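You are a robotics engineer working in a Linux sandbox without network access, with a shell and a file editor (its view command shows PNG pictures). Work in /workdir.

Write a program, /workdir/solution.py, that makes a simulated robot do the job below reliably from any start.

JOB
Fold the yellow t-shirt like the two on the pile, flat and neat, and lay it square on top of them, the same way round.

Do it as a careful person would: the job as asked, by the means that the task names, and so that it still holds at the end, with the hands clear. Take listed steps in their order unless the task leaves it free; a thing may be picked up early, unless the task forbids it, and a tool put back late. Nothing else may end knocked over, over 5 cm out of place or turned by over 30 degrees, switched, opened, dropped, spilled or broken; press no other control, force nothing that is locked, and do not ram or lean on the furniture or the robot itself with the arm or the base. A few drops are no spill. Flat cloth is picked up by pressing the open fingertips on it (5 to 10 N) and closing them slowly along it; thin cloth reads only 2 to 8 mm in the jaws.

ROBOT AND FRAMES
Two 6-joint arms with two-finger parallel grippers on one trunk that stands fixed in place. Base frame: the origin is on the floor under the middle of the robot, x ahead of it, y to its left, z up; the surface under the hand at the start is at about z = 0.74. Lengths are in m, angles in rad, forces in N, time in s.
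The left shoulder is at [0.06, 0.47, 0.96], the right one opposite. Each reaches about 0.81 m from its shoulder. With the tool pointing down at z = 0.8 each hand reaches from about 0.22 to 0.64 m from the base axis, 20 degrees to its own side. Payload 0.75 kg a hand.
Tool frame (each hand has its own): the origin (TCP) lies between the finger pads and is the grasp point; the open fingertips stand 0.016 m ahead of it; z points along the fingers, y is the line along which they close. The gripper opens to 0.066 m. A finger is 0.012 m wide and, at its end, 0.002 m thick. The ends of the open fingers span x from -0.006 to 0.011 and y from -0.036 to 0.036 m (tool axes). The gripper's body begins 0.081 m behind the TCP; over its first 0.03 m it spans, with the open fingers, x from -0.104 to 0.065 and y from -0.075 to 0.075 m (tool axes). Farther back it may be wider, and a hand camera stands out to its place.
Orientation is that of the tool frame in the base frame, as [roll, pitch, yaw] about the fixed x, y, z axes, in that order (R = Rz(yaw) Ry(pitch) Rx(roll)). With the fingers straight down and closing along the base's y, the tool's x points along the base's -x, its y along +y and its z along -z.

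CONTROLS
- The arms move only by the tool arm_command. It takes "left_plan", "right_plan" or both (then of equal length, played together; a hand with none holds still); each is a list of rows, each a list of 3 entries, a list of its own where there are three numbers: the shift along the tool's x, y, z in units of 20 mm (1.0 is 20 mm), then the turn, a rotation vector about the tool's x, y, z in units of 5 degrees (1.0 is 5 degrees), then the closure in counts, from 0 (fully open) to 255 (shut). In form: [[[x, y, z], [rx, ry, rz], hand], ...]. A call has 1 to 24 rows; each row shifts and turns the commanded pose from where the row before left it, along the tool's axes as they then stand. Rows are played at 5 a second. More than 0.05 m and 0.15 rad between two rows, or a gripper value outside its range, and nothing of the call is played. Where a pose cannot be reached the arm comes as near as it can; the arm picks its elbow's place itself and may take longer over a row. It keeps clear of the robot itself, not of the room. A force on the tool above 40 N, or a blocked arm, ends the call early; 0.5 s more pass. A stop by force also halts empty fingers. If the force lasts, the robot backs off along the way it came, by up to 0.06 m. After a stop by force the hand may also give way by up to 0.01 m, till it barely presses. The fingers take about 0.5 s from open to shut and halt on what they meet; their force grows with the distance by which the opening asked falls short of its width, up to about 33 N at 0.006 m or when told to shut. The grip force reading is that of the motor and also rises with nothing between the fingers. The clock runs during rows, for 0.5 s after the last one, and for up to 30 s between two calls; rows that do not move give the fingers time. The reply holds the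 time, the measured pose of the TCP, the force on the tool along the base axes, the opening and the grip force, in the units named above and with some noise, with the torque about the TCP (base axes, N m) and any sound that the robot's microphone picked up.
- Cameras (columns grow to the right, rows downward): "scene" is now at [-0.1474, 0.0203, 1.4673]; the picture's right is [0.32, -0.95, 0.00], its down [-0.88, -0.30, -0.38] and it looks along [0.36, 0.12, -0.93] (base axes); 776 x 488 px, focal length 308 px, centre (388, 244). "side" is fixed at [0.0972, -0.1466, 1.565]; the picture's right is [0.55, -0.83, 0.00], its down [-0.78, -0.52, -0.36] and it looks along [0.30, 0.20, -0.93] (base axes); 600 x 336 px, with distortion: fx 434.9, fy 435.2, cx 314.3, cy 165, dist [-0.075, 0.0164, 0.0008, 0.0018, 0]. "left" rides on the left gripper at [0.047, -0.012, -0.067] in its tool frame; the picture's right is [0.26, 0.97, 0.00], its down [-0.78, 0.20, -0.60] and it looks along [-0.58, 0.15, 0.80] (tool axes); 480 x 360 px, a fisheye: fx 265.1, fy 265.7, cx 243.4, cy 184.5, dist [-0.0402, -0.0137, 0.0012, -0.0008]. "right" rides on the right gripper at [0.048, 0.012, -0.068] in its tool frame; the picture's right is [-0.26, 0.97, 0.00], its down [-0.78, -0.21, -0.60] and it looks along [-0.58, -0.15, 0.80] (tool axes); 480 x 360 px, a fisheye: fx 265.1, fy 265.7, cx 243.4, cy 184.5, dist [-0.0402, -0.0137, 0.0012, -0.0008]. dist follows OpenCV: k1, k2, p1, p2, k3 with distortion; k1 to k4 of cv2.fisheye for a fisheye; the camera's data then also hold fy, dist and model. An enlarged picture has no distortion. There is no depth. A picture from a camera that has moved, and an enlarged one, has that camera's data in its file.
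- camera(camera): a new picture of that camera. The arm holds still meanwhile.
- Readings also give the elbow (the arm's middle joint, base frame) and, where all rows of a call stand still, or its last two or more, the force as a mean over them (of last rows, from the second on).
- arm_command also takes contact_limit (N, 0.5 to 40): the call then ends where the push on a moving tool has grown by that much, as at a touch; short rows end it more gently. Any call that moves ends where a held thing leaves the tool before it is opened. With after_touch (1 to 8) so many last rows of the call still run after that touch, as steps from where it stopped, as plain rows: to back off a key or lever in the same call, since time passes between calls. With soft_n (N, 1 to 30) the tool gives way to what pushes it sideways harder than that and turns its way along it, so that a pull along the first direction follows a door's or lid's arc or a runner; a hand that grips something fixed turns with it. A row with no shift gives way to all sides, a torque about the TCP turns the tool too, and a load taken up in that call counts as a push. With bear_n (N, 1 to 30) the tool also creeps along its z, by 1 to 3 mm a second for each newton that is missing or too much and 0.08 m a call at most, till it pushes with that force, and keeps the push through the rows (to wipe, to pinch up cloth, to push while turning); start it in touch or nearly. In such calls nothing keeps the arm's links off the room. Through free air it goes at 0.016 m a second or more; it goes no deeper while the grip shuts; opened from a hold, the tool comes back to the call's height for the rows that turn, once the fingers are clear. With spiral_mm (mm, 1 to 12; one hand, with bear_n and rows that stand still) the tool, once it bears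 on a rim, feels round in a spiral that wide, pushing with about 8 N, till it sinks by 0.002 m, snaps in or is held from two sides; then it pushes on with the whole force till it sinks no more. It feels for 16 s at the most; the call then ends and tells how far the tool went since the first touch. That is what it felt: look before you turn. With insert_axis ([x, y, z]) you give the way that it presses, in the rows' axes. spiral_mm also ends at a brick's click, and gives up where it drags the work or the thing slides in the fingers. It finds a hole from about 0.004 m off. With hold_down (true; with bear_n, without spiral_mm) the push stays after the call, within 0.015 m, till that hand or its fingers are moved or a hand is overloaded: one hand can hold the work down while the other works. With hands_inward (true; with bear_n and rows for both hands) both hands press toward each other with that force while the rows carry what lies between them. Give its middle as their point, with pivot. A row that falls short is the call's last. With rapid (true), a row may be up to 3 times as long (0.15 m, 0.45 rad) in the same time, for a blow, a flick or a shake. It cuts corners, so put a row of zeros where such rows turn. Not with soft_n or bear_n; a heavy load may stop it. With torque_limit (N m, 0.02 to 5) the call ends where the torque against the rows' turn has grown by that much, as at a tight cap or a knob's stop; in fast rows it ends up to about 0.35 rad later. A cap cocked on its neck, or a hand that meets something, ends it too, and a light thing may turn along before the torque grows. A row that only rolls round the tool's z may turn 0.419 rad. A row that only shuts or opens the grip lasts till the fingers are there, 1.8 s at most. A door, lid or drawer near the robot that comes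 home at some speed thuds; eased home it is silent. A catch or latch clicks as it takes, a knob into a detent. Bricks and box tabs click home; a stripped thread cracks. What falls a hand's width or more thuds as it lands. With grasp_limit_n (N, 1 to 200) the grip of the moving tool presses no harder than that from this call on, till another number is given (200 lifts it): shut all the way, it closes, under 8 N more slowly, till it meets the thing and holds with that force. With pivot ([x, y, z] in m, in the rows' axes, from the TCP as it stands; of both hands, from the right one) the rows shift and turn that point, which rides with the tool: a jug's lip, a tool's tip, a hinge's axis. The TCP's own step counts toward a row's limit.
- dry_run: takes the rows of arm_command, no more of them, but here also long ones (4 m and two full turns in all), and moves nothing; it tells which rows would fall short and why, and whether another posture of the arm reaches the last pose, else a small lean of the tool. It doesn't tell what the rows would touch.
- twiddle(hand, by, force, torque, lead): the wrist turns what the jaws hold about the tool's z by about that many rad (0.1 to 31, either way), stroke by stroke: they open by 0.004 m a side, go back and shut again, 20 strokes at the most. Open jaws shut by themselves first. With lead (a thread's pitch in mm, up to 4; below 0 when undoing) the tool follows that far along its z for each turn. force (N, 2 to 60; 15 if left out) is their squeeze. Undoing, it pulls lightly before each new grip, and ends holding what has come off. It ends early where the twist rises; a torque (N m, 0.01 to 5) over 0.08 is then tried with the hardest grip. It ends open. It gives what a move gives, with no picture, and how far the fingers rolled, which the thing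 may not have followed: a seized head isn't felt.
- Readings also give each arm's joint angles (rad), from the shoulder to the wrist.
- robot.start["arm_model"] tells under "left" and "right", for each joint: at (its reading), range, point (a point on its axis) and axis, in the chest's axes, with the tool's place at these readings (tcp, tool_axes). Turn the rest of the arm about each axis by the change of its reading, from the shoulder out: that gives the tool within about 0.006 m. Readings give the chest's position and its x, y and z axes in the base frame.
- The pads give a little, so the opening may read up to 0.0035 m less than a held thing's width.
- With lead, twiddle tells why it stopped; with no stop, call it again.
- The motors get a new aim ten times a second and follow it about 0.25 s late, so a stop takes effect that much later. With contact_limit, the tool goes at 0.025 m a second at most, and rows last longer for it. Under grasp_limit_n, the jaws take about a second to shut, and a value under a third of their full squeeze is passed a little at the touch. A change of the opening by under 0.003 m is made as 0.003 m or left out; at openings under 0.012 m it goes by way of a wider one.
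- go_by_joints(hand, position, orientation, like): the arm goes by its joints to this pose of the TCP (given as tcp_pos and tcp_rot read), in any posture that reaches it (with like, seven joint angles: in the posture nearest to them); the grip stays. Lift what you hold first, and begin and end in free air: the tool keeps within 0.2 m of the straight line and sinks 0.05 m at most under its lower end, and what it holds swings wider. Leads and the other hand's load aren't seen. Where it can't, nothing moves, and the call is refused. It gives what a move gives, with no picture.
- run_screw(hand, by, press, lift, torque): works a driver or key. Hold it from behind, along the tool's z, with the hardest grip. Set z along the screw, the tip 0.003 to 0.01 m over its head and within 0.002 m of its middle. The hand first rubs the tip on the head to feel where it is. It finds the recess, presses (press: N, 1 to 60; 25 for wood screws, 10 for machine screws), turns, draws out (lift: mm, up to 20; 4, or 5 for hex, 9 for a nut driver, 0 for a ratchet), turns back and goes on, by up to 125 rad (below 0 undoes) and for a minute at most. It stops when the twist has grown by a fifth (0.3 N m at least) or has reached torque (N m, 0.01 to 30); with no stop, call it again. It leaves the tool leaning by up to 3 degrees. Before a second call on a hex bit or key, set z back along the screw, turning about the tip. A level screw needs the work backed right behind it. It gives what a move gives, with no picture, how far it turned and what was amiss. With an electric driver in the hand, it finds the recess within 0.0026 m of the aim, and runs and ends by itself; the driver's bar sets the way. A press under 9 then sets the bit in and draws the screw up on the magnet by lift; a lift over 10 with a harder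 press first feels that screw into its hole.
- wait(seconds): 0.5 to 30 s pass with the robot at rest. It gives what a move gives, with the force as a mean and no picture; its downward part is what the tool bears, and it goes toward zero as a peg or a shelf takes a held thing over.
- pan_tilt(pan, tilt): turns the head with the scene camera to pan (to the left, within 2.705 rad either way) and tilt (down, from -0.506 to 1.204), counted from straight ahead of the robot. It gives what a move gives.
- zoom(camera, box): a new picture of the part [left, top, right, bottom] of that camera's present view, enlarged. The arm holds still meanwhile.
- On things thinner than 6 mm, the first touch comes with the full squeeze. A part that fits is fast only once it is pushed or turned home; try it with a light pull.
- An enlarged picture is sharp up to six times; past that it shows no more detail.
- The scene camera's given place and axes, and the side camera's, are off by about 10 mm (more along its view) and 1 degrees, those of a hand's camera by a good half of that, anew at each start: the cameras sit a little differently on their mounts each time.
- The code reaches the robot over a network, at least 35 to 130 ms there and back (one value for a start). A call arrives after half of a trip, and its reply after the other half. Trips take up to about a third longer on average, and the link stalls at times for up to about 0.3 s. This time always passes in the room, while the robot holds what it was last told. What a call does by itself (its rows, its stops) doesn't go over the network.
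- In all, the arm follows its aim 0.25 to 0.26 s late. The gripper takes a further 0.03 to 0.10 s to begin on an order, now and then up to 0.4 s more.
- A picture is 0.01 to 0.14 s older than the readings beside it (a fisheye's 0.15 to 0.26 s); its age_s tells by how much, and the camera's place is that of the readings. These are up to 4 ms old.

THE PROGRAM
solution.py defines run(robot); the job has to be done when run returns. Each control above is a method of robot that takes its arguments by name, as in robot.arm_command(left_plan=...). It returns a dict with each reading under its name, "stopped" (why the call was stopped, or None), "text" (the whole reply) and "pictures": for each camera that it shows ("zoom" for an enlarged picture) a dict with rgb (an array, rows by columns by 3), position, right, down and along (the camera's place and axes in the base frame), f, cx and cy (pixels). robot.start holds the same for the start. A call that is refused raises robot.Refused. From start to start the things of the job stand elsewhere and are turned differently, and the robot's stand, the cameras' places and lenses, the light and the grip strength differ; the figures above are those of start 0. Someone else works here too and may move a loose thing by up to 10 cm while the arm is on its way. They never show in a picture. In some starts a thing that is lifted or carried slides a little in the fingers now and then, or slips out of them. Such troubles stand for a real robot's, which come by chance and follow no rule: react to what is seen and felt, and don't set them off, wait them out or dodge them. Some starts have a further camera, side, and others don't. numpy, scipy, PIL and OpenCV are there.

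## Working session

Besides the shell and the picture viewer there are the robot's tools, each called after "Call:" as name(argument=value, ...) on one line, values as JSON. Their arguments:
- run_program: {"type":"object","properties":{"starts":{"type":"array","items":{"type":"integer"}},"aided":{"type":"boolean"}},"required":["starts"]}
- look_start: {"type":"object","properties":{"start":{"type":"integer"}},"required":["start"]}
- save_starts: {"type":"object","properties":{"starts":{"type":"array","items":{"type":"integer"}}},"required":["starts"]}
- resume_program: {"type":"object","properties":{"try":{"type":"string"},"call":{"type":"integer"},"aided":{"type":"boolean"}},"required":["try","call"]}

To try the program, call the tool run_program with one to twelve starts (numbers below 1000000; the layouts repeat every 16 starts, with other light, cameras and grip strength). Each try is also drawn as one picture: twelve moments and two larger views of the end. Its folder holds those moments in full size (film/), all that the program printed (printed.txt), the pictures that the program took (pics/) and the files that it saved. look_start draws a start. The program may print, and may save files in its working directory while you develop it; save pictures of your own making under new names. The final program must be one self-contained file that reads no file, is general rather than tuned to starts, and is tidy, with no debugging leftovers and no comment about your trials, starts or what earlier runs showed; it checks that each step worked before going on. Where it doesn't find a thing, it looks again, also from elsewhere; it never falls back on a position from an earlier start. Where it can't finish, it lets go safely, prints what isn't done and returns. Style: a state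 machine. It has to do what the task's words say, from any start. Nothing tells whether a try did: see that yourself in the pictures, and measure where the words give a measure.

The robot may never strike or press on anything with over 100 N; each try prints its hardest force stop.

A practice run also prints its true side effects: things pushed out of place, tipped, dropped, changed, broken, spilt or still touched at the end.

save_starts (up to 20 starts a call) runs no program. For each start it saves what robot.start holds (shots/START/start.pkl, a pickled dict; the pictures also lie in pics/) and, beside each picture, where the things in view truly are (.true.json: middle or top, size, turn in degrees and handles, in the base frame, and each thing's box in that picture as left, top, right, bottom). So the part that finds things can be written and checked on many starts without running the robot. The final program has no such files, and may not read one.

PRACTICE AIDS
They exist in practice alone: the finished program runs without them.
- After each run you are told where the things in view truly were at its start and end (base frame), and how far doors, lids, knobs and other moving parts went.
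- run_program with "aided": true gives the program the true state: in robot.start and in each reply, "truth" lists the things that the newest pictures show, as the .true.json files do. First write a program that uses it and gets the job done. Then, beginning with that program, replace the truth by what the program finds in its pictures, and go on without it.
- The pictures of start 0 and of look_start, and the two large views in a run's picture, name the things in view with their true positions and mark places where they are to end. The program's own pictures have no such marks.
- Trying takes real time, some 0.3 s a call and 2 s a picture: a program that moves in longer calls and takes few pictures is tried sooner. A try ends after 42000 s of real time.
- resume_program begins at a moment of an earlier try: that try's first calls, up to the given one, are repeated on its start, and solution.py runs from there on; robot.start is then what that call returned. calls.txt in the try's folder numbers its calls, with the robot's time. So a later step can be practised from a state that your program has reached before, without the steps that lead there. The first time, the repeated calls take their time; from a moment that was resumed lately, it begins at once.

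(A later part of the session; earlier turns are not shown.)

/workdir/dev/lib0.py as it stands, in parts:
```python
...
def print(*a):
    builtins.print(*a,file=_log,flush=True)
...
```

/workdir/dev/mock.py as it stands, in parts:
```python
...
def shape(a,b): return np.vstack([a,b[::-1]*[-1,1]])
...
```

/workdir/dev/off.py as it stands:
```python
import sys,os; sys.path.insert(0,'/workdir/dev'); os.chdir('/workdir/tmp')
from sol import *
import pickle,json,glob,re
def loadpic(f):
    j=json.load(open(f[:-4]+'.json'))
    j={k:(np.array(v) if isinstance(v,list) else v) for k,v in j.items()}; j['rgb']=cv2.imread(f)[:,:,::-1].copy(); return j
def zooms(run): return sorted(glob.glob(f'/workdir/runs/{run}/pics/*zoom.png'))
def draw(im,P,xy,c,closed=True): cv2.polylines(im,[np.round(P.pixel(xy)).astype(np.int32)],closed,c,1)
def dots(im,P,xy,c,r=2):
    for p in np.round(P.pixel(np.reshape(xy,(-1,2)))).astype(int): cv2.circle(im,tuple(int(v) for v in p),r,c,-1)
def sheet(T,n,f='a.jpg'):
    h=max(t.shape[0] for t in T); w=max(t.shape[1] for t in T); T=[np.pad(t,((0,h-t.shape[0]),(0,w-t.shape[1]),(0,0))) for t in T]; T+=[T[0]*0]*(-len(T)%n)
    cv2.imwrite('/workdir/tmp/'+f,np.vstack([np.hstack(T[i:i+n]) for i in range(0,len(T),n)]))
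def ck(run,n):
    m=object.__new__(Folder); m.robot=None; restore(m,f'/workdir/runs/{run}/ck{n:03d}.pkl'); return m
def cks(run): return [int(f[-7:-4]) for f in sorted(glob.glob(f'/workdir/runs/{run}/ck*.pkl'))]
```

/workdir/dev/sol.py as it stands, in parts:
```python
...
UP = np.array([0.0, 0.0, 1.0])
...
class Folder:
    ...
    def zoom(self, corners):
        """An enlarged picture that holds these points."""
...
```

View /workdir/runs/054_start142/film.png

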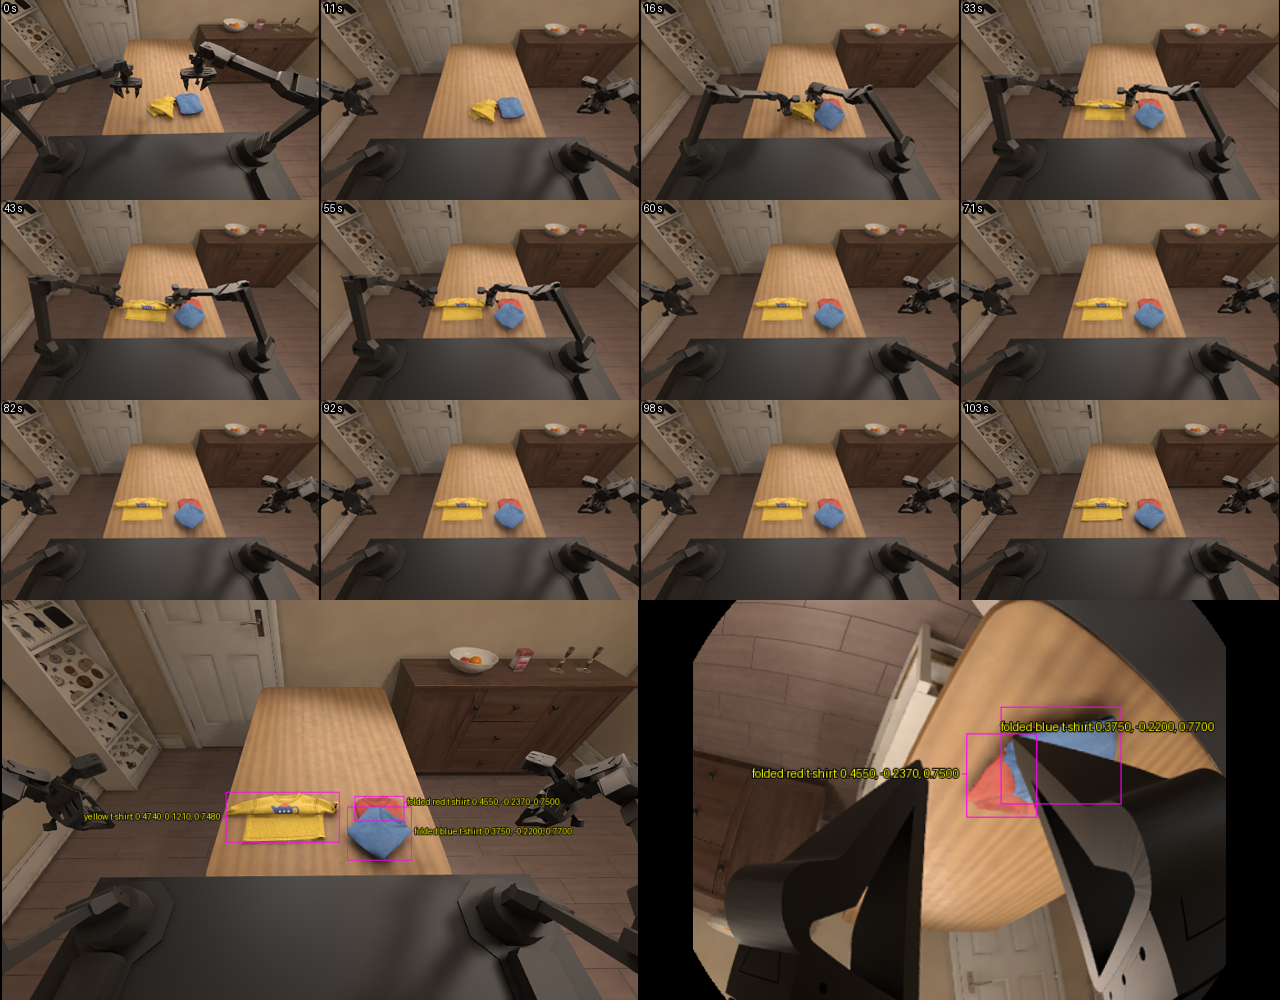

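```bash
cd /workdir/runs/054_start142; ls pics | head -20; ls film; head -20 calls.txt | cut -c1-200; python3 - <<'E'
import cv2,glob,numpy as np
z=sorted(glob.glob('pics/*zoom.png'))
T=[cv2.resize(cv2.imread(f),(620,390)) for f in z[3:8]]
f=sorted(glob.glob('film/*'))
print(z[3:8],f)
im=cv2.imread(f[2]); print(im.shape)
h,w=im.shape[:2]; T.append(cv2.resize(im[int(h*.38):int(h*.72),int(w*.38):int(w*.72)],(620,390),interpolation=cv2.INTER_CUBIC))
cv2.imwrite('/workdir/tmp/a.jpg',np.vstack([np.hstack(T[:3]),np.hstack(T[3:])]))
E
```

```text
000_left.json
000_left.png
000_right.json
000_right.png
000_scene.json
000_scene.png
000_side.json
000_side.png
003_scene.json
003_scene.png
004_zoom.json
004_zoom.png
006_zoom.json
006_zoom.png
008_zoom.json
008_zoom.png
011_zoom.json
011_zoom.png
012_zoom.json
012_zoom.png
00_0s.png
01_11s.png
02_16s.png
03_33s.png
04_43s.png
05_55s.png
06_60s.png
07_71s.png
08_82s.png
09_92s.png
10_98s.png
11_103s.png
1 1.1 s pan_tilt
2 3.6 s arm_command
3 3.7 s camera
4 3.8 s zoom
5 6.8 s arm_command
6 6.8 s zoom
7 7.9 s arm_command
8 8.0 s zoom
9 11.1 s arm_command
10 11.1 s zoom
11 11.3 s zoom
12 11.4 s zoom
13 15.1 s arm_command
14 15.2 s zoom
15 16.4 s arm_command
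16 18.8 s arm_command
17 20.3 s arm_command
18 24.3 s arm_command
19 25.1 s arm_command
20 25.9 s arm_command
['pics/011_zoom.png', 'pics/012_zoom.png', 'pics/013_zoom.png', 'pics/015_zoom.png', 'pics/027_zoom.png'] ['film/00_0s.png', 'film/01_11s.png', 'film/02_16s.png', 'film/03_33s.png', 'film/04_43s.png', 'film/05_55s.png', 'film/06_60s.png', 'film/07_71s.png', 'film/08_82s.png', 'film/09_92s.png', 'film/10_98s.png', 'film/11_103s.png']
(400, 640, 3)
```

View /workdir/tmp/a.jpg

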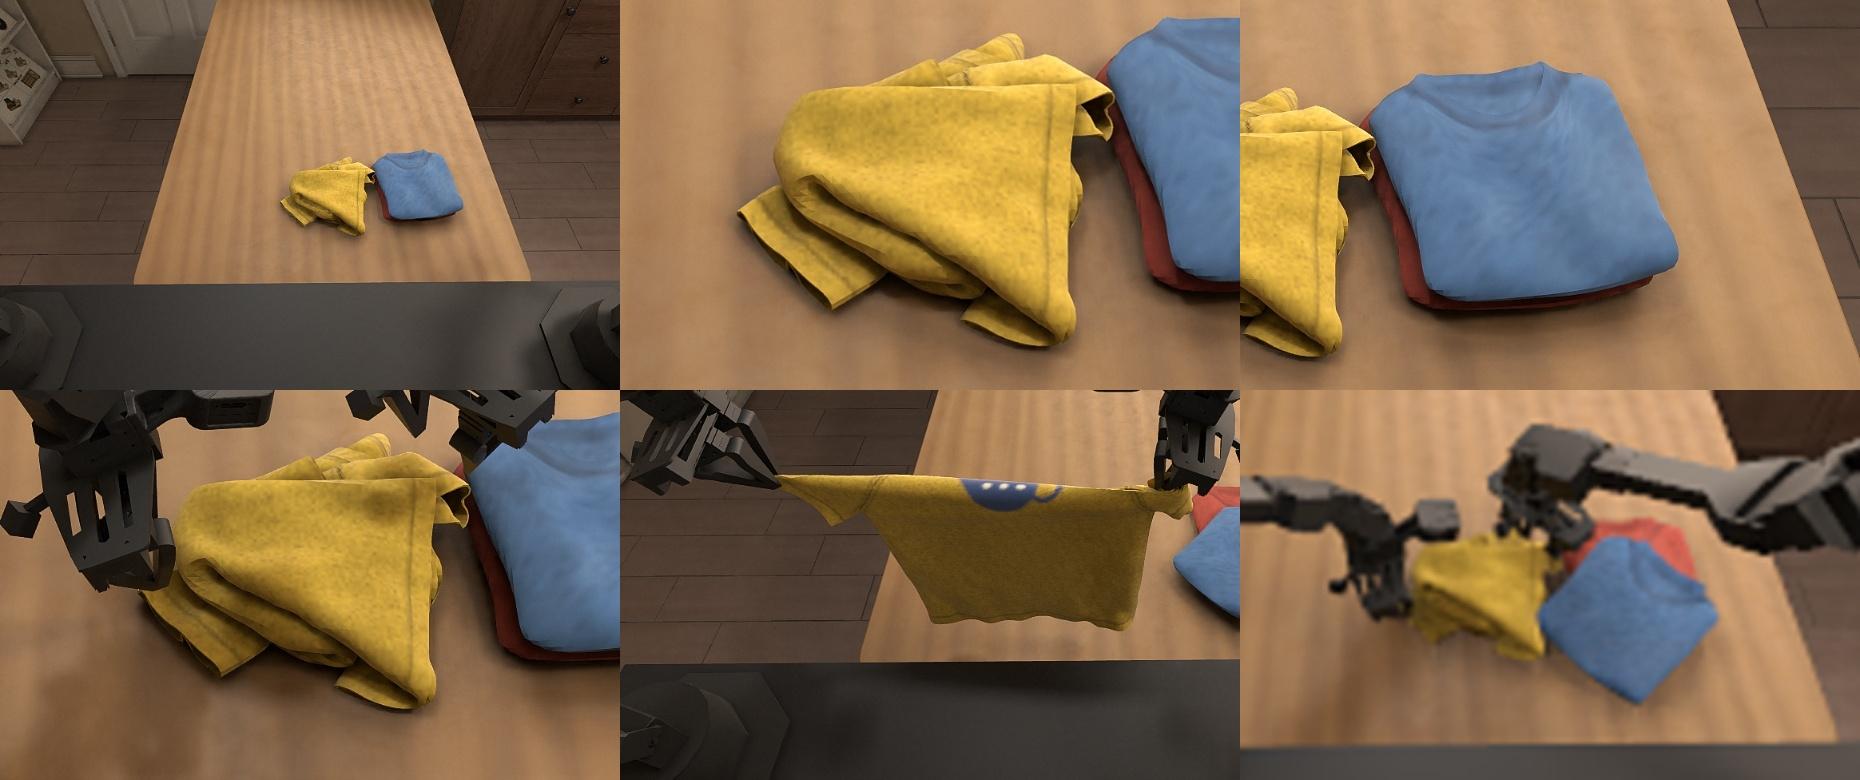

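```bash
cd /workdir/dev; python3 - <<'E'
from off import *
for n in (59,69,79,80,81,89):
    m=ck('054_start140',n); r=m.arms.reading
    print(n,m.state_name,r['left_joint angles'],r['left_elbow'],m.arms.aim['left'].tip,m.arms.aim['left'].rot.apply(UP),m.arms.aim['left'].rot.apply([0,1,0]))
s=pickle.load(open(glob.glob('/workdir/shots/100/start.pkl')[0],'rb'))
for j in s['arm_model']['left']['joints'] if 'joints' in s['arm_model']['left'] else s['arm_model']['left']: print(j)
E
cd /workdir/runs; for s in 145 151 148 141 147; do echo == $s; sed -n '/STATE check_strip/,/STATE recover\|STATE take_strip/p' 054_start$s/log.txt | grep -v "^  \. \|pile ends" | cut -c1-260; done
```

```text
59 take_strip [-0.506, -0.702, 0.0, 2.321, 0.286, 1.433, -1.232] [-0.0691, 0.398, 1.2281] [0.24 0.5  1.01] [ 0.226 -0.19  -0.955] [0.644 0.765 0.   ]
69 lay_on_pile [0.499, 0.66, 0.0, 1.705, 0.735, 0.621, -1.632] [0.263, 0.3601, 1.1609] [0.464 0.157 0.77 ] [ 0.065 -0.478 -0.876] [0.998 0.026 0.06 ]
79 flatten [1.183, 0.67, 0.0, 1.491, 1.908, -0.038, -1.946] [0.148, 0.2542, 1.1579] [ 0.318 -0.14   0.891] [ 0.352 -0.759 -0.548] [0.919 0.393 0.046]
80 release [0.965, -0.244, 0.0, 2.354, 3.058, -0.374, -3.056] [0.051, 0.482, 1.265] [0.28  0.167 0.94 ] [ 0.375 -0.487 -0.789] [0.807 0.59  0.019]
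81 release [0.96, -0.278, 0.0, 2.356, 3.072, -0.41, -3.072] [0.046, 0.4898, 1.2649] [0.278 0.173 0.947] [ 0.373 -0.482 -0.793] [0.806 0.592 0.02 ]
89 release [0.922, -0.517, 0.0, 2.342, 3.068, -0.668, -3.068] [0.0018, 0.5472, 1.2499] [0.265 0.219 1.001] [ 0.401 -0.453 -0.796] [0.771 0.636 0.026]
at
range
point
axis
slides
tcp
tool_axes
== 145
STATE check_strip call=40 t=59.9 real=1096
   strip [0.157 0.378] [0.65  0.051] [-0.999  0.035] ends 0.016 0.390
   edge [78. 78. 76. 80. 80. 78. 78. 78. 76. 76.]
   edge [75. 75. 75. 75. 74. 76. 77. 79. 79. 78.]
   strip collar 0.011800153055919284 [-0.016  0.003] print [-0.024  0.108]
   bumps 0.001 off middle 0.020
   taper 0.005
STATE hang_by_edge call=44 t=64.4 real=1114
   option 1 left 1.62 0.00 [0.65 0.03] [-1.  0.]
   option -1 left 0.54 0.00 [0.65 0.17] [-1.  0.]
   pinch left meet [0.604 0.104] place [0.604 0.104] cost 0.44 fingers [ 0.277 -0.392 -0.878] y [0.817 0.577 0.   ] right meet [0.288 0.118] place [0.288 0.118] cost 0.10 fingers [ 0.01   0.295 -0.955] y [-0.999  0.035  0.   ]
STATE unfold_side call=48 t=74.5 real=1305
STATE check_side call=52 t=84.8 real=1579
   side [65. 66. 66. 67. 68. 69. 69. 70. 70. 70. 71. 71. 71.] collar 0.009151935332312025 [0.002 0.007] area 0.07647890582272376
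STATE hang_by_crease call=56 t=89.7 real=1595
STATE choose_opening call=56 t=89.7 real=1595
STATE hang_by_hem call=56 t=89.7 real=1595
   pinch left meet [0.288 0.318] place [0.27  0.327] cost 0.70 fingers [-0.082 -0.392 -0.916] y [ 0.909 -0.406  0.092] right meet [0.286 0.064] place [0.268 0.055] cost 0.58 fingers [-0.113  0.474 -0.873] y [-0.92  -0.382 -0.088]
   RETRY ['left']
   RETRY ['left']
   RETRY ['left']
   FAILED the left hand holds no cloth
STATE recover call=69 t=113.3 real=1969
== 151
STATE check_strip call=39 t=58.4 real=1096
   strip [0.187 0.365] [0.68  0.101] [-0.989 -0.148] ends 0.013 0.376
   edge [89. 91. 91. 96. 97. 90. 79. 70. 56. 40.]
   edge [91. 92. 93. 93. 93. 94. 96. 94. 93. 91.]
   strip collar 0.008130903286132802 [0.024 0.004] print [-0.011  0.085]
   bumps 0.012 off middle 0.007
   taper 0.064
STATE hang_by_edge call=43 t=63.0 real=1116
   option -1 left 0.48 0.05 [0.64 0.1 ] [-1.  0.]
   pinch left meet [0.63 0.16] place [0.63 0.16] cost 0.32 fingers [ 0.219 -0.427 -0.878] y [0.89  0.456 0.   ] right meet [0.334 0.116] place [0.334 0.116] cost 0.16 fingers [ 0.068  0.383 -0.921] y [-0.984  0.176 -0.   ]
STATE unfold_side call=47 t=77.8 real=1444
STATE check_side call=51 t=87.9 real=1663
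   side [132. 117.  66.  57.  48.  44.  43.  38.  34.  30.  26.  23.  19.] collar 0.006252389507504904 [0.021 0.054] area 0.07243593733100612
STATE assess call=55 t=92.2 real=1679
   hem 0.75 area 0.072 print True frame [ 0.474 -0.217] [-0.173  0.985]
   collar 0.0000 at [-0.029  0.105] [-0.173  0.985]
STATE choose_opening call=59 t=93.8 real=1685
STATE hang_by_hem call=59 t=93.8 real=1685
   FAILED the shirt lies out of reach
STATE draw_in call=59 t=93.8 real=1685
   pinch right meet [ 0.521 -0.103] place [ 0.531 -0.12 ] cost 0.09 fingers [ 0.194  0.243 -0.951] y [-0.561  0.822  0.095]
STATE recover call=64 t=103.5 real=1801
== 148
STATE check_strip call=41 t=58.2 real=1077
   strip [0.159 0.372] [0.634 0.09 ] [-0.998  0.07 ] ends 0.018 0.384
   edge [74. 75. 76. 77. 77. 77. 78. 78. 79. 80.]
   edge [73. 77. 79. 79. 80. 80. 79. 80. 78. 78.]
   strip collar 0.00653993156924506 [0.015 0.007] print [0.011 0.102]
   bumps 0.001 off middle 0.015
   taper 0.012
STATE hang_by_edge call=45 t=62.2 real=1094
   option 1 left 0.62 0.00 [0.65 0.03] [-1.  0.]
   option -1 left 0.63 0.00 [0.65 0.17] [-1.  0.]
   pinch left meet [0.597 0.137] place [0.597 0.137] cost 0.37 fingers [ 0.121 -0.464 -0.878] y [0.968 0.252 0.   ] right meet [0.291 0.167] place [0.291 0.167] cost 0.26 fingers [ 0.039  0.563 -0.825] y [-0.998  0.07   0.   ]
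STATE unfold_side call=49 t=77.0 real=1431
STATE check_side call=53 t=87.0 real=1650
   side [91. 90. 90. 89. 89. 88. 87. 86. 85. 84. 84. 82. 81.] collar 0.009793412541561736 [-0.008  0.006] area 0.0879929695333379
STATE hang_by_crease call=57 t=91.6 real=1663
STATE choose_opening call=57 t=91.6 real=1663
STATE hang_by_hem call=57 t=91.6 real=1663
   pinch left meet [0.281 0.302] place [0.264 0.312] cost 0.76 fingers [-0.142 -0.466 -0.873] y [ 0.895 -0.437  0.088] right meet [0.268 0.048] place [0.252 0.037] cost 1.04 fingers [-0.247  0.515 -0.821] y [-0.841 -0.534 -0.082]
   TEXT ['time_s: 98.2', 'stops so far: 1, the hardest at 56 N', 'stopped in row 6 (left hand): the force on the tool passed its limit at 56 N (the readings are from after the stop); the commanded pose is now the measured one']
   TEXT ['time_s: 99.4', 'stops so far: 2, the hardest at 56 N', 'stopped in row 3 (left hand): the force on the tool passed its limit at 44 N (the readings are from after the stop); the commanded pose is now the measured one']
   TEXT ['time_s: 101.4', 'stops so far: 3, the hardest at 56 N', 'stopped in row 7 (left hand): the force on the tool passed its limit at 52 N (the readings are from after the stop); the commanded pose is now the measured one']
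   FAILED the fingers could not be shut
STATE recover call=63 t=101.4 real=1803
== 141
STATE check_strip call=42 t=59.6 real=1160
   strip [0.173 0.379] [0.654 0.09 ] [-1.     0.017] ends 0.017 0.388
   edge [78. 81. 80. 81. 82. 84. 86. 86. 87. 87.]
   edge [75. 76. 76. 77. 78. 81. 84. 85. 86. 88.]
   strip collar 0.008883612027790191 [-0.     0.005] print [-0.006  0.101]
   bumps 0.002 off middle 0.002
   taper 0.023
STATE hang_by_edge call=46 t=63.9 real=1178
   option 1 left 1.20 0.00 [0.65 0.03] [-1.  0.]
   option -1 left 0.64 0.00 [0.65 0.17] [-1.  0.]
   pinch left meet [0.609 0.139] place [0.609 0.139] cost 0.36 fingers [ 0.145 -0.457 -0.878] y [0.953 0.303 0.   ] right meet [0.296 0.162] place [0.296 0.162] cost 0.28 fingers [ 0.01   0.565 -0.825] y [-1.     0.017  0.   ]
   RETRY ['right']
   RETRY ['right']
STATE unfold_side call=56 t=99.8 real=2042
STATE check_side call=60 t=110.0 real=2252
   side [79. 78. 78. 77. 76. 76. 76. 75. 74. 74. 72. 72. 72.] collar 0.010282229135225284 [0.    0.004] area 0.08564843749880668
STATE hang_by_crease call=64 t=114.8 real=2268
   option 1 left 0.85 0.00 [0.65 0.11] [-1.  0.]
   pinch left meet [0.619 0.097] place [0.619 0.103] cost 0.46 fingers [ 0.562 -0.056 -0.825] y [ 0.099  0.995 -0.   ] right meet [0.292 0.088] place [0.291 0.094] cost 0.39 fingers [ 0.385  0.059 -0.921] y [-0.151  0.989  0.   ]
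STATE stretch_crease call=68 t=123.2 real=2335
   span 0.35007478261501646 asked 0.36700000000000005
STATE tuck_sides call=73 t=129.6 real=2418
STATE check_strip call=75 t=136.3 real=2501
   strip [0.169 0.381] [0.65  0.089] [-0.999  0.035] ends 0.017 0.389
   edge [81. 80. 80. 81. 81. 82. 83. 84. 85. 86.]
   edge [78. 78. 79. 79. 81. 84. 85. 85. 84. 84.]
   strip collar 0.0106061416136895 [-0.001  0.002] print [-0.006  0.103]
   bumps 0.003 off middle 0.002
   taper 0.013
STATE take_strip call=79 t=140.5 real=2510
== 147
STATE check_strip call=40 t=55.4 real=1020
   strip [0.159 0.368] [0.655 0.093] [-0.999  0.035] ends 0.017 0.375
   edge [73. 74. 73. 75. 77. 79. 80. 80. 79. 80.]
   edge [72. 73. 75. 78. 79. 80. 80. 80. 80. 77.]
   strip collar 0.00999131942873177 [-0.006  0.002] print [-0.008  0.092]
   bumps 0.002 off middle 0.004
   taper 0.015
STATE hang_by_edge call=44 t=59.6 real=1036
   option 1 left 1.10 0.00 [0.65 0.03] [-1.  0.]
   option -1 left 0.61 0.00 [0.65 0.17] [-1.  0.]
   pinch left meet [0.609 0.141] place [0.609 0.141] cost 0.36 fingers [ 0.137 -0.459 -0.878] y [0.958 0.286 0.   ] right meet [0.308 0.157] place [0.308 0.157] cost 0.25 fingers [ 0.199  0.528 -0.825] y [-0.936  0.352 -0.   ]
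STATE unfold_side call=48 t=68.9 real=1208
STATE check_side call=52 t=78.9 real=1473
   side [72. 73. 74. 75. 74. 75. 75. 75. 75. 74. 74. 74. 74.] collar 0.009276399273175466 [0.009 0.012] area 0.07911875039700836
STATE hang_by_crease call=56 t=83.5 real=1487
   option 1 left 2.11 0.00 [0.65 0.11] [-1.  0.]
   pinch left meet [0.606 0.105] place [0.606 0.111] cost 0.29 fingers [ 0.477 -0.047 -0.878] y [0.099 0.995 0.   ] right meet [0.286 0.105] place [0.283 0.11 ] cost 1.82 fingers [ 0.172  0.1   -0.98 ] y [-0.502  0.865  0.   ]
STATE stretch_crease call=60 t=92.4 real=1564
   span 0.3387943762725885 asked 0.35300000000000004
STATE tuck_sides call=64 t=97.5 real=1658
STATE check_strip call=66 t=104.0 real=1802
   strip [0.167 0.364] [0.661 0.097] [-0.999  0.044] ends 0.029 0.385
   edge [82. 83. 82. 82. 83. 85. 84. 82. 81. 81.]
   edge [72. 77. 81. 84. 83. 84. 83. 82. 77. 68.]
   strip collar 0.010632529130181902 [0.009 0.009] print [0.004 0.095]
   bumps 0.004 off middle 0.008
   taper 0.024
STATE take_strip call=70 t=108.2 real=1816
```

```bash
cd /workdir/dev; python3 - <<'E'
from off import *
T=[]
for s in (145,151,148,141,147):
    fs=sorted(glob.glob(f'/workdir/runs/054_start{s}/v*.jpg'))
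    i=[k for k,f in enumerate(fs) if 'check_strip' in f][0]
    for f in fs[i-1:i+3]:
        im=cv2.imread(f); k=min(380/im.shape[1],380/im.shape[0]); im=cv2.resize(im,None,fx=k,fy=k,interpolation=cv2.INTER_AREA)
        cv2.putText(im,f'{s} '+f.split('/')[-1][:-4],(3,14),0,.5,(255,0,0),2); T.append(im)
T=[T[r*4+c] for c in range(4) for r in range(5)]
sheet(T,5)
E
```

```text
(no output)
```

View /workdir/tmp/a.jpg

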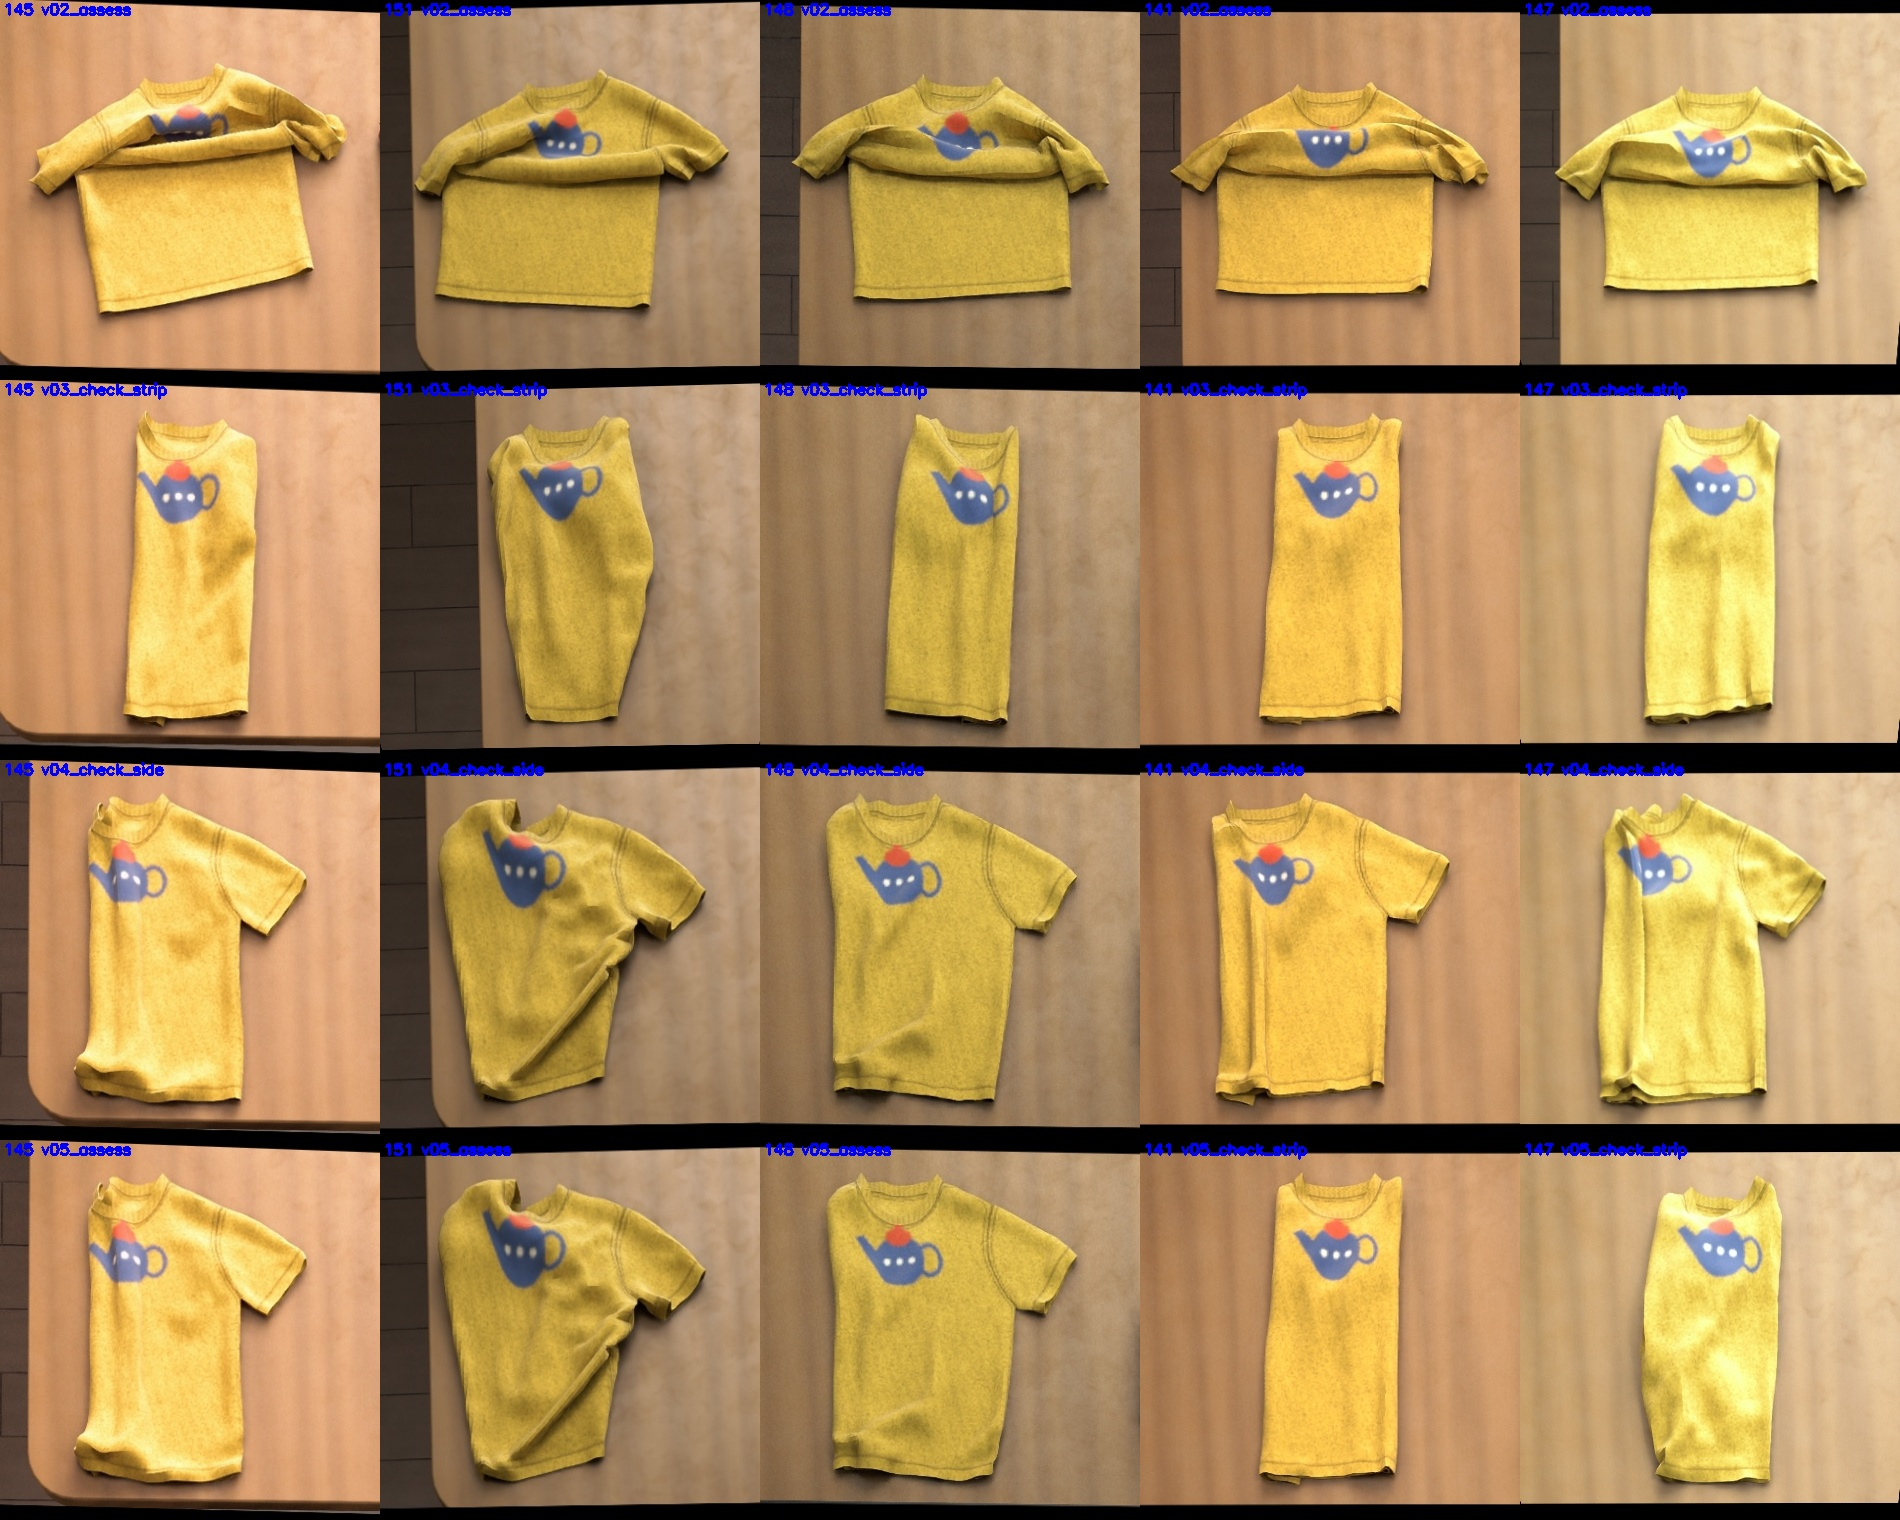

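```bash
cd /workdir/dev; cat creases.py; python3 creases.py 039 042 054 2>&1 | cut -c1-220; sed -n '/STATE hang_by_crease/,/STATE check_strip/p' ../runs/054_start151/log.txt | cut -c1-260 | head -24
```

```text
import glob,re,sys
for r in sys.argv[1:]:
  for d in sorted(glob.glob(f'/workdir/runs/{r}_*')):
    L=open(d+'/log.txt').read()
    i=L.find('STATE hang_by_crease')
    if i<0: continue
    j=L.find('STATE stretch_crease',i); k=L.find('   edge',j)
    if j<0 or k<0: continue
    seg=L[i:j]; moves=[l for l in seg.splitlines() if l.startswith('  . ')]
    after=[l for l in L[j:].splitlines() if l.startswith('  . ')][0]
    o=re.findall(r'o=([\d.]+)',after); first=re.findall(r'o=([\d.]+)',moves[2]) if len(moves)>2 else ''
    F=re.findall(r'F\[ *(-?\d+) +(-?\d+) +(-?\d+)\]',moves[1]); z=re.findall(r'(0\.7\d*) *\] lag',moves[1])
    e=[re.findall(r'-?\d+',l) for l in L[k:].splitlines()[:2]]
    pin=re.findall(r'fingers \[[^\]]*?(-0\.\d+) *\]',seg)
    w=re.findall(r'strip \[([\d.]+)',L[j:])[0]; pr=re.findall(r'strip collar.*?\[ *(-?[\d.]+).*print \[ *(-?[\d.]+)',L[j:])
    print(d.split('/')[-1].replace('start',''),'first',first,'held',o,'z',z,'Fz',[f[2] for f in F],'R' if 'RETRY' in seg else '','w',w,'held side',e[0][0],e[0][4],e[0][-1],'far',e[1][0],e[1][4],e[1][-1],pr[:1])
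039_111 first ['3.4', '3.1'] held ['3.4', '3.1'] z ['0.745', '0.748'] Fz ['8', '6']  w 0.167 held side 78 83 83 far 70 82 81 [('0.026', '0.004')]
039_113 first ['4.2', '3.4'] held ['3.4', '4.0'] z ['0.747', '0.741'] Fz ['10', '6']  w 0.175 held side 76 82 83 far 86 82 100 [('-0.001', '-0.013')]
039_114 first ['3.8', '4.3'] held ['3.8', '4.3'] z ['0.744', '0.749'] Fz ['7', '11']  w 0.174 held side 82 88 79 far 83 86 84 [('0.016', '-0.002')]
039_115 first ['2.9', '4.1'] held ['2.9', '4.1'] z ['0.746', '0.748'] Fz ['10', '10']  w 0.162 held side 73 78 82 far 66 68 82 [('0.011', '0.003')]
039_116 first ['4.0', '3.6'] held ['4.0', '3.6'] z ['0.748', '0.748'] Fz ['10', '13']  w 0.154 held side 78 75 77 far 68 77 74 [('0.014', '-0.006')]
039_117 first ['3.6', '4.5'] held ['3.6', '4.6'] z ['0.745', '0.746'] Fz ['8', '10']  w 0.155 held side 78 74 76 far 73 77 76 [('0.008', '-0.001')]
039_118 first ['4.3', '3.0'] held ['4.3', '3.0'] z ['0.746', '0.746'] Fz ['10', '8']  w 0.165 held side 80 83 81 far 74 77 84 [('0.018', '0.006')]
039_119 first ['3.1', '3.5'] held ['3.5', '3.1'] z ['0.745', '0.745'] Fz ['10', '8']  w 0.159 held side 69 73 82 far 67 76 76 [('-0.001', '0.004')]
039_120 first ['4.3', '2.2'] held ['4.3', '2.2'] z ['0.747', '0.748'] Fz ['10', '10']  w 0.151 held side 69 73 76 far 74 71 77 [('0.002', '-0.001')]
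039_121 first ['4.0', '2.9'] held ['4.0', '2.9'] z ['0.749', '0.746'] Fz ['10', '8']  w 0.154 held side 70 71 76 far 67 74 78 [('0.003', '0.001')]
042_123 first ['4.3', '3.8'] held ['4.2', '3.8'] z ['0.744', '0.747'] Fz ['6', '10']  w 0.159 held side 80 77 78 far 75 79 76 [('0.019', '-0.001')]
042_124 first ['4.1', '1.9'] held ['4.1', '1.9'] z ['0.745', '0.746'] Fz ['7', '8']  w 0.177 held side 87 82 89 far 85 87 46 [('0.018', '0.005')]
042_125 first ['3.4', '4.0'] held ['3.4', '4.0'] z ['0.742', '0.743'] Fz ['7', '7']  w 0.162 held side 80 79 82 far 74 76 82 [('-0.004', '-0.008')]
042_126 first ['4.5', '2.9'] held ['4.5', '2.9'] z ['0.747', '0.747'] Fz ['8', '9']  w 0.152 held side 75 75 75 far 71 77 74 [('0.017', '-0.003')]
042_127 first ['3.6', '3.2'] held ['3.6', '3.2'] z ['0.745', '0.748'] Fz ['7', '8']  w 0.178 held side 82 86 88 far 74 86 89 [('0.019', '0.')]
042_128 first ['3.5', '3.1'] held ['3.5', '3.1'] z ['0.742', '0.741'] Fz ['6', '6']  w 0.164 held side 83 82 78 far 77 82 79 [('0.016', '-0.006')]
042_129 first ['0.0', '3.1'] held ['1.7', '3.1'] z ['0.747', '0.745'] Fz ['8', '11'] R w 0.154 held side 69 65 79 far 71 74 77 [('-0.027', '-0.029')]
042_130 first ['3.3', '3.0'] held ['3.3', '3.0'] z ['0.745', '0.749'] Fz ['4', '9']  w 0.168 held side 83 82 84 far 81 83 84 [('0.019', '-0.006')]
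042_131 first ['3.1', '3.1'] held ['3.1', '3.1'] z ['0.746', '0.748'] Fz ['8', '11']  w 0.172 held side 81 85 86 far 76 80 87 [('0.023', '0.007')]
042_134 first ['2.9', '4.8'] held ['2.9', '4.8'] z ['0.746', '0.746'] Fz ['8', '9']  w 0.166 held side 81 83 82 far 76 83 80 [('0.022', '0.012')]
054_140 first ['3.5', '1.9'] held ['3.5', '1.9'] z ['0.745', '0.747'] Fz ['12', '10']  w 0.173 held side 80 83 87 far 82 87 61 [('0.012', '0.006')]
054_141 first ['4.3', '3.7'] held ['4.3', '3.7'] z ['0.742', '0.743'] Fz ['8', '6']  w 0.173 held side 78 82 87 far 75 78 88 [('-0.', '-0.006')]
054_143 first ['4.7', '3.1'] held ['4.7', '3.1'] z ['0.745', '0.746'] Fz ['8', '10']  w 0.169 held side 80 84 84 far 72 78 85 [('0.002', '-0.002')]
054_145 first ['2.2', '3.3'] held ['2.2', '3.3'] z ['0.744', '0.746'] Fz ['5', '11']  w 0.157 held side 78 80 76 far 75 74 78 [('-0.016', '-0.024')]
054_146 first ['3.6', '3.4'] held ['3.6', '3.4'] z ['0.743', '0.748'] Fz ['8', '9']  w 0.164 held side 81 81 81 far 80 81 82 [('0.022', '0.003')]
054_147 first ['3.1', '4.5'] held ['3.1', '4.5'] z ['0.746', '0.747'] Fz ['8', '9']  w 0.159 held side 73 77 80 far 72 79 77 [('-0.006', '-0.008')]
054_148 first ['3.3', '3.3'] held ['3.3', '3.3'] z ['0.746', '0.747'] Fz ['8', '11']  w 0.159 held side 74 77 80 far 73 80 78 [('0.015', '0.011')]
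054_149 first ['4.0', '3.4'] held ['4.0', '3.4'] z ['0.745', '0.746'] Fz ['9', '9']  w 0.157 held side 78 79 76 far 79 78 76 [('-0.007', '-0.012')]
054_150 first ['3.3', '4.0'] held ['3.3', '4.0'] z ['0.746', '0.744'] Fz ['9', '9']  w 0.17 held side 84 85 79 far 86 85 81 [('0.016', '-0.001')]
054_151 first ['3.9', '2.3'] held ['3.9', '2.3'] z ['0.747', '0.744'] Fz ['8', '11']  w 0.187 held side 89 97 40 far 91 93 91 [('0.024', '-0.011')]
STATE hang_by_crease call=30 t=37.9 real=638
   option 1 right 0.89 0.31 [0.64 0.01] [-0.966  0.259]
   option -1 left 1.12 0.00 [0.67 0.08] [-1.  0.]
   pinch left meet [0.569 0.077] place [0.569 0.071] cost 0.26 fingers [ 0.479 -0.029 -0.878] y [0.06  0.998 0.   ] right meet [0.349 0.097] place [0.351 0.091] cost 0.86 fingers [ 0.633  0.122 -0.765] y [-0.189  0.982  0.   ]
  . t=43.3 real=655 n=17 l:[0.567 0.07  0.792] lag[-2 -1  7] F[ 2 -2  3] o=41.7 r:[0.352 0.085 0.782] lag[ 1 -6 -3] F[ -5 -16   4] o=41.7
  . t=44.6 real=679 n=3 l:[0.568 0.07  0.747] lag[-2 -2  9] F[-11  11   8] o=41.7 r:[0.355 0.093 0.744] lag[ 5 -3  6] F[ -5 -15  11] o=41.7
  . t=47.1 real=761 n=9 l:[0.566 0.077 0.757] lag[ -4  -1 -13] F[ 14 -13  -8] o=3.9 r:[0.351 0.094 0.75 ] lag[  2  -7 -20] F[ 5 18 -9] o=2.3
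STATE stretch_crease call=34 t=47.1 real=761
  . t=48.1 real=791 n=2 l:[0.564 0.08  0.801] lag[ -6   2 -19] F[ 1  0 -6] o=3.9 r:[0.351 0.095 0.8  ] lag[  2  -7 -20] F[ 5 15 -6] o=2.3
  . t=50.5 real=857 n=7 l:[0.623 0.133 1.055] lag[ -2  -7 -15] F[ 2 -3 -4] o=3.9 r:[0.307 0.139 1.049] lag[  7  -1 -21] F[ 1 -3 -6] o=2.3
  . t=51.5 real=887 n=2 l:[0.628 0.132 1.053] lag[ -3  -8 -17] F[ 19 -17   7] o=3.9 r:[0.306 0.138 1.047] lag[ 13  -2 -23] F[ 6 14  1] o=2.3
   span 0.3225340360302575 asked 0.339
STATE tuck_sides call=37 t=51.5 real=887
  . t=56.6 real=1035 n=20 l:[0.621 0.135 0.747] lag[-10 -12 -13] F[ 11 -10  -5] o=3.9 r:[0.302 0.13  0.754] lag[10 -8 -6] F[-1 -7  3] o=2.3
  . t=58.4 real=1096 n=6 l:[0.638 0.168 0.82 ] lag[ -7   0 -20] F[ 1  0 -6] o=21.8 r:[0.28  0.157 0.817] lag[  1  -2 -23] F[ 5 25 -2] o=22.2
STATE check_strip call=39 t=58.4 real=1096
```

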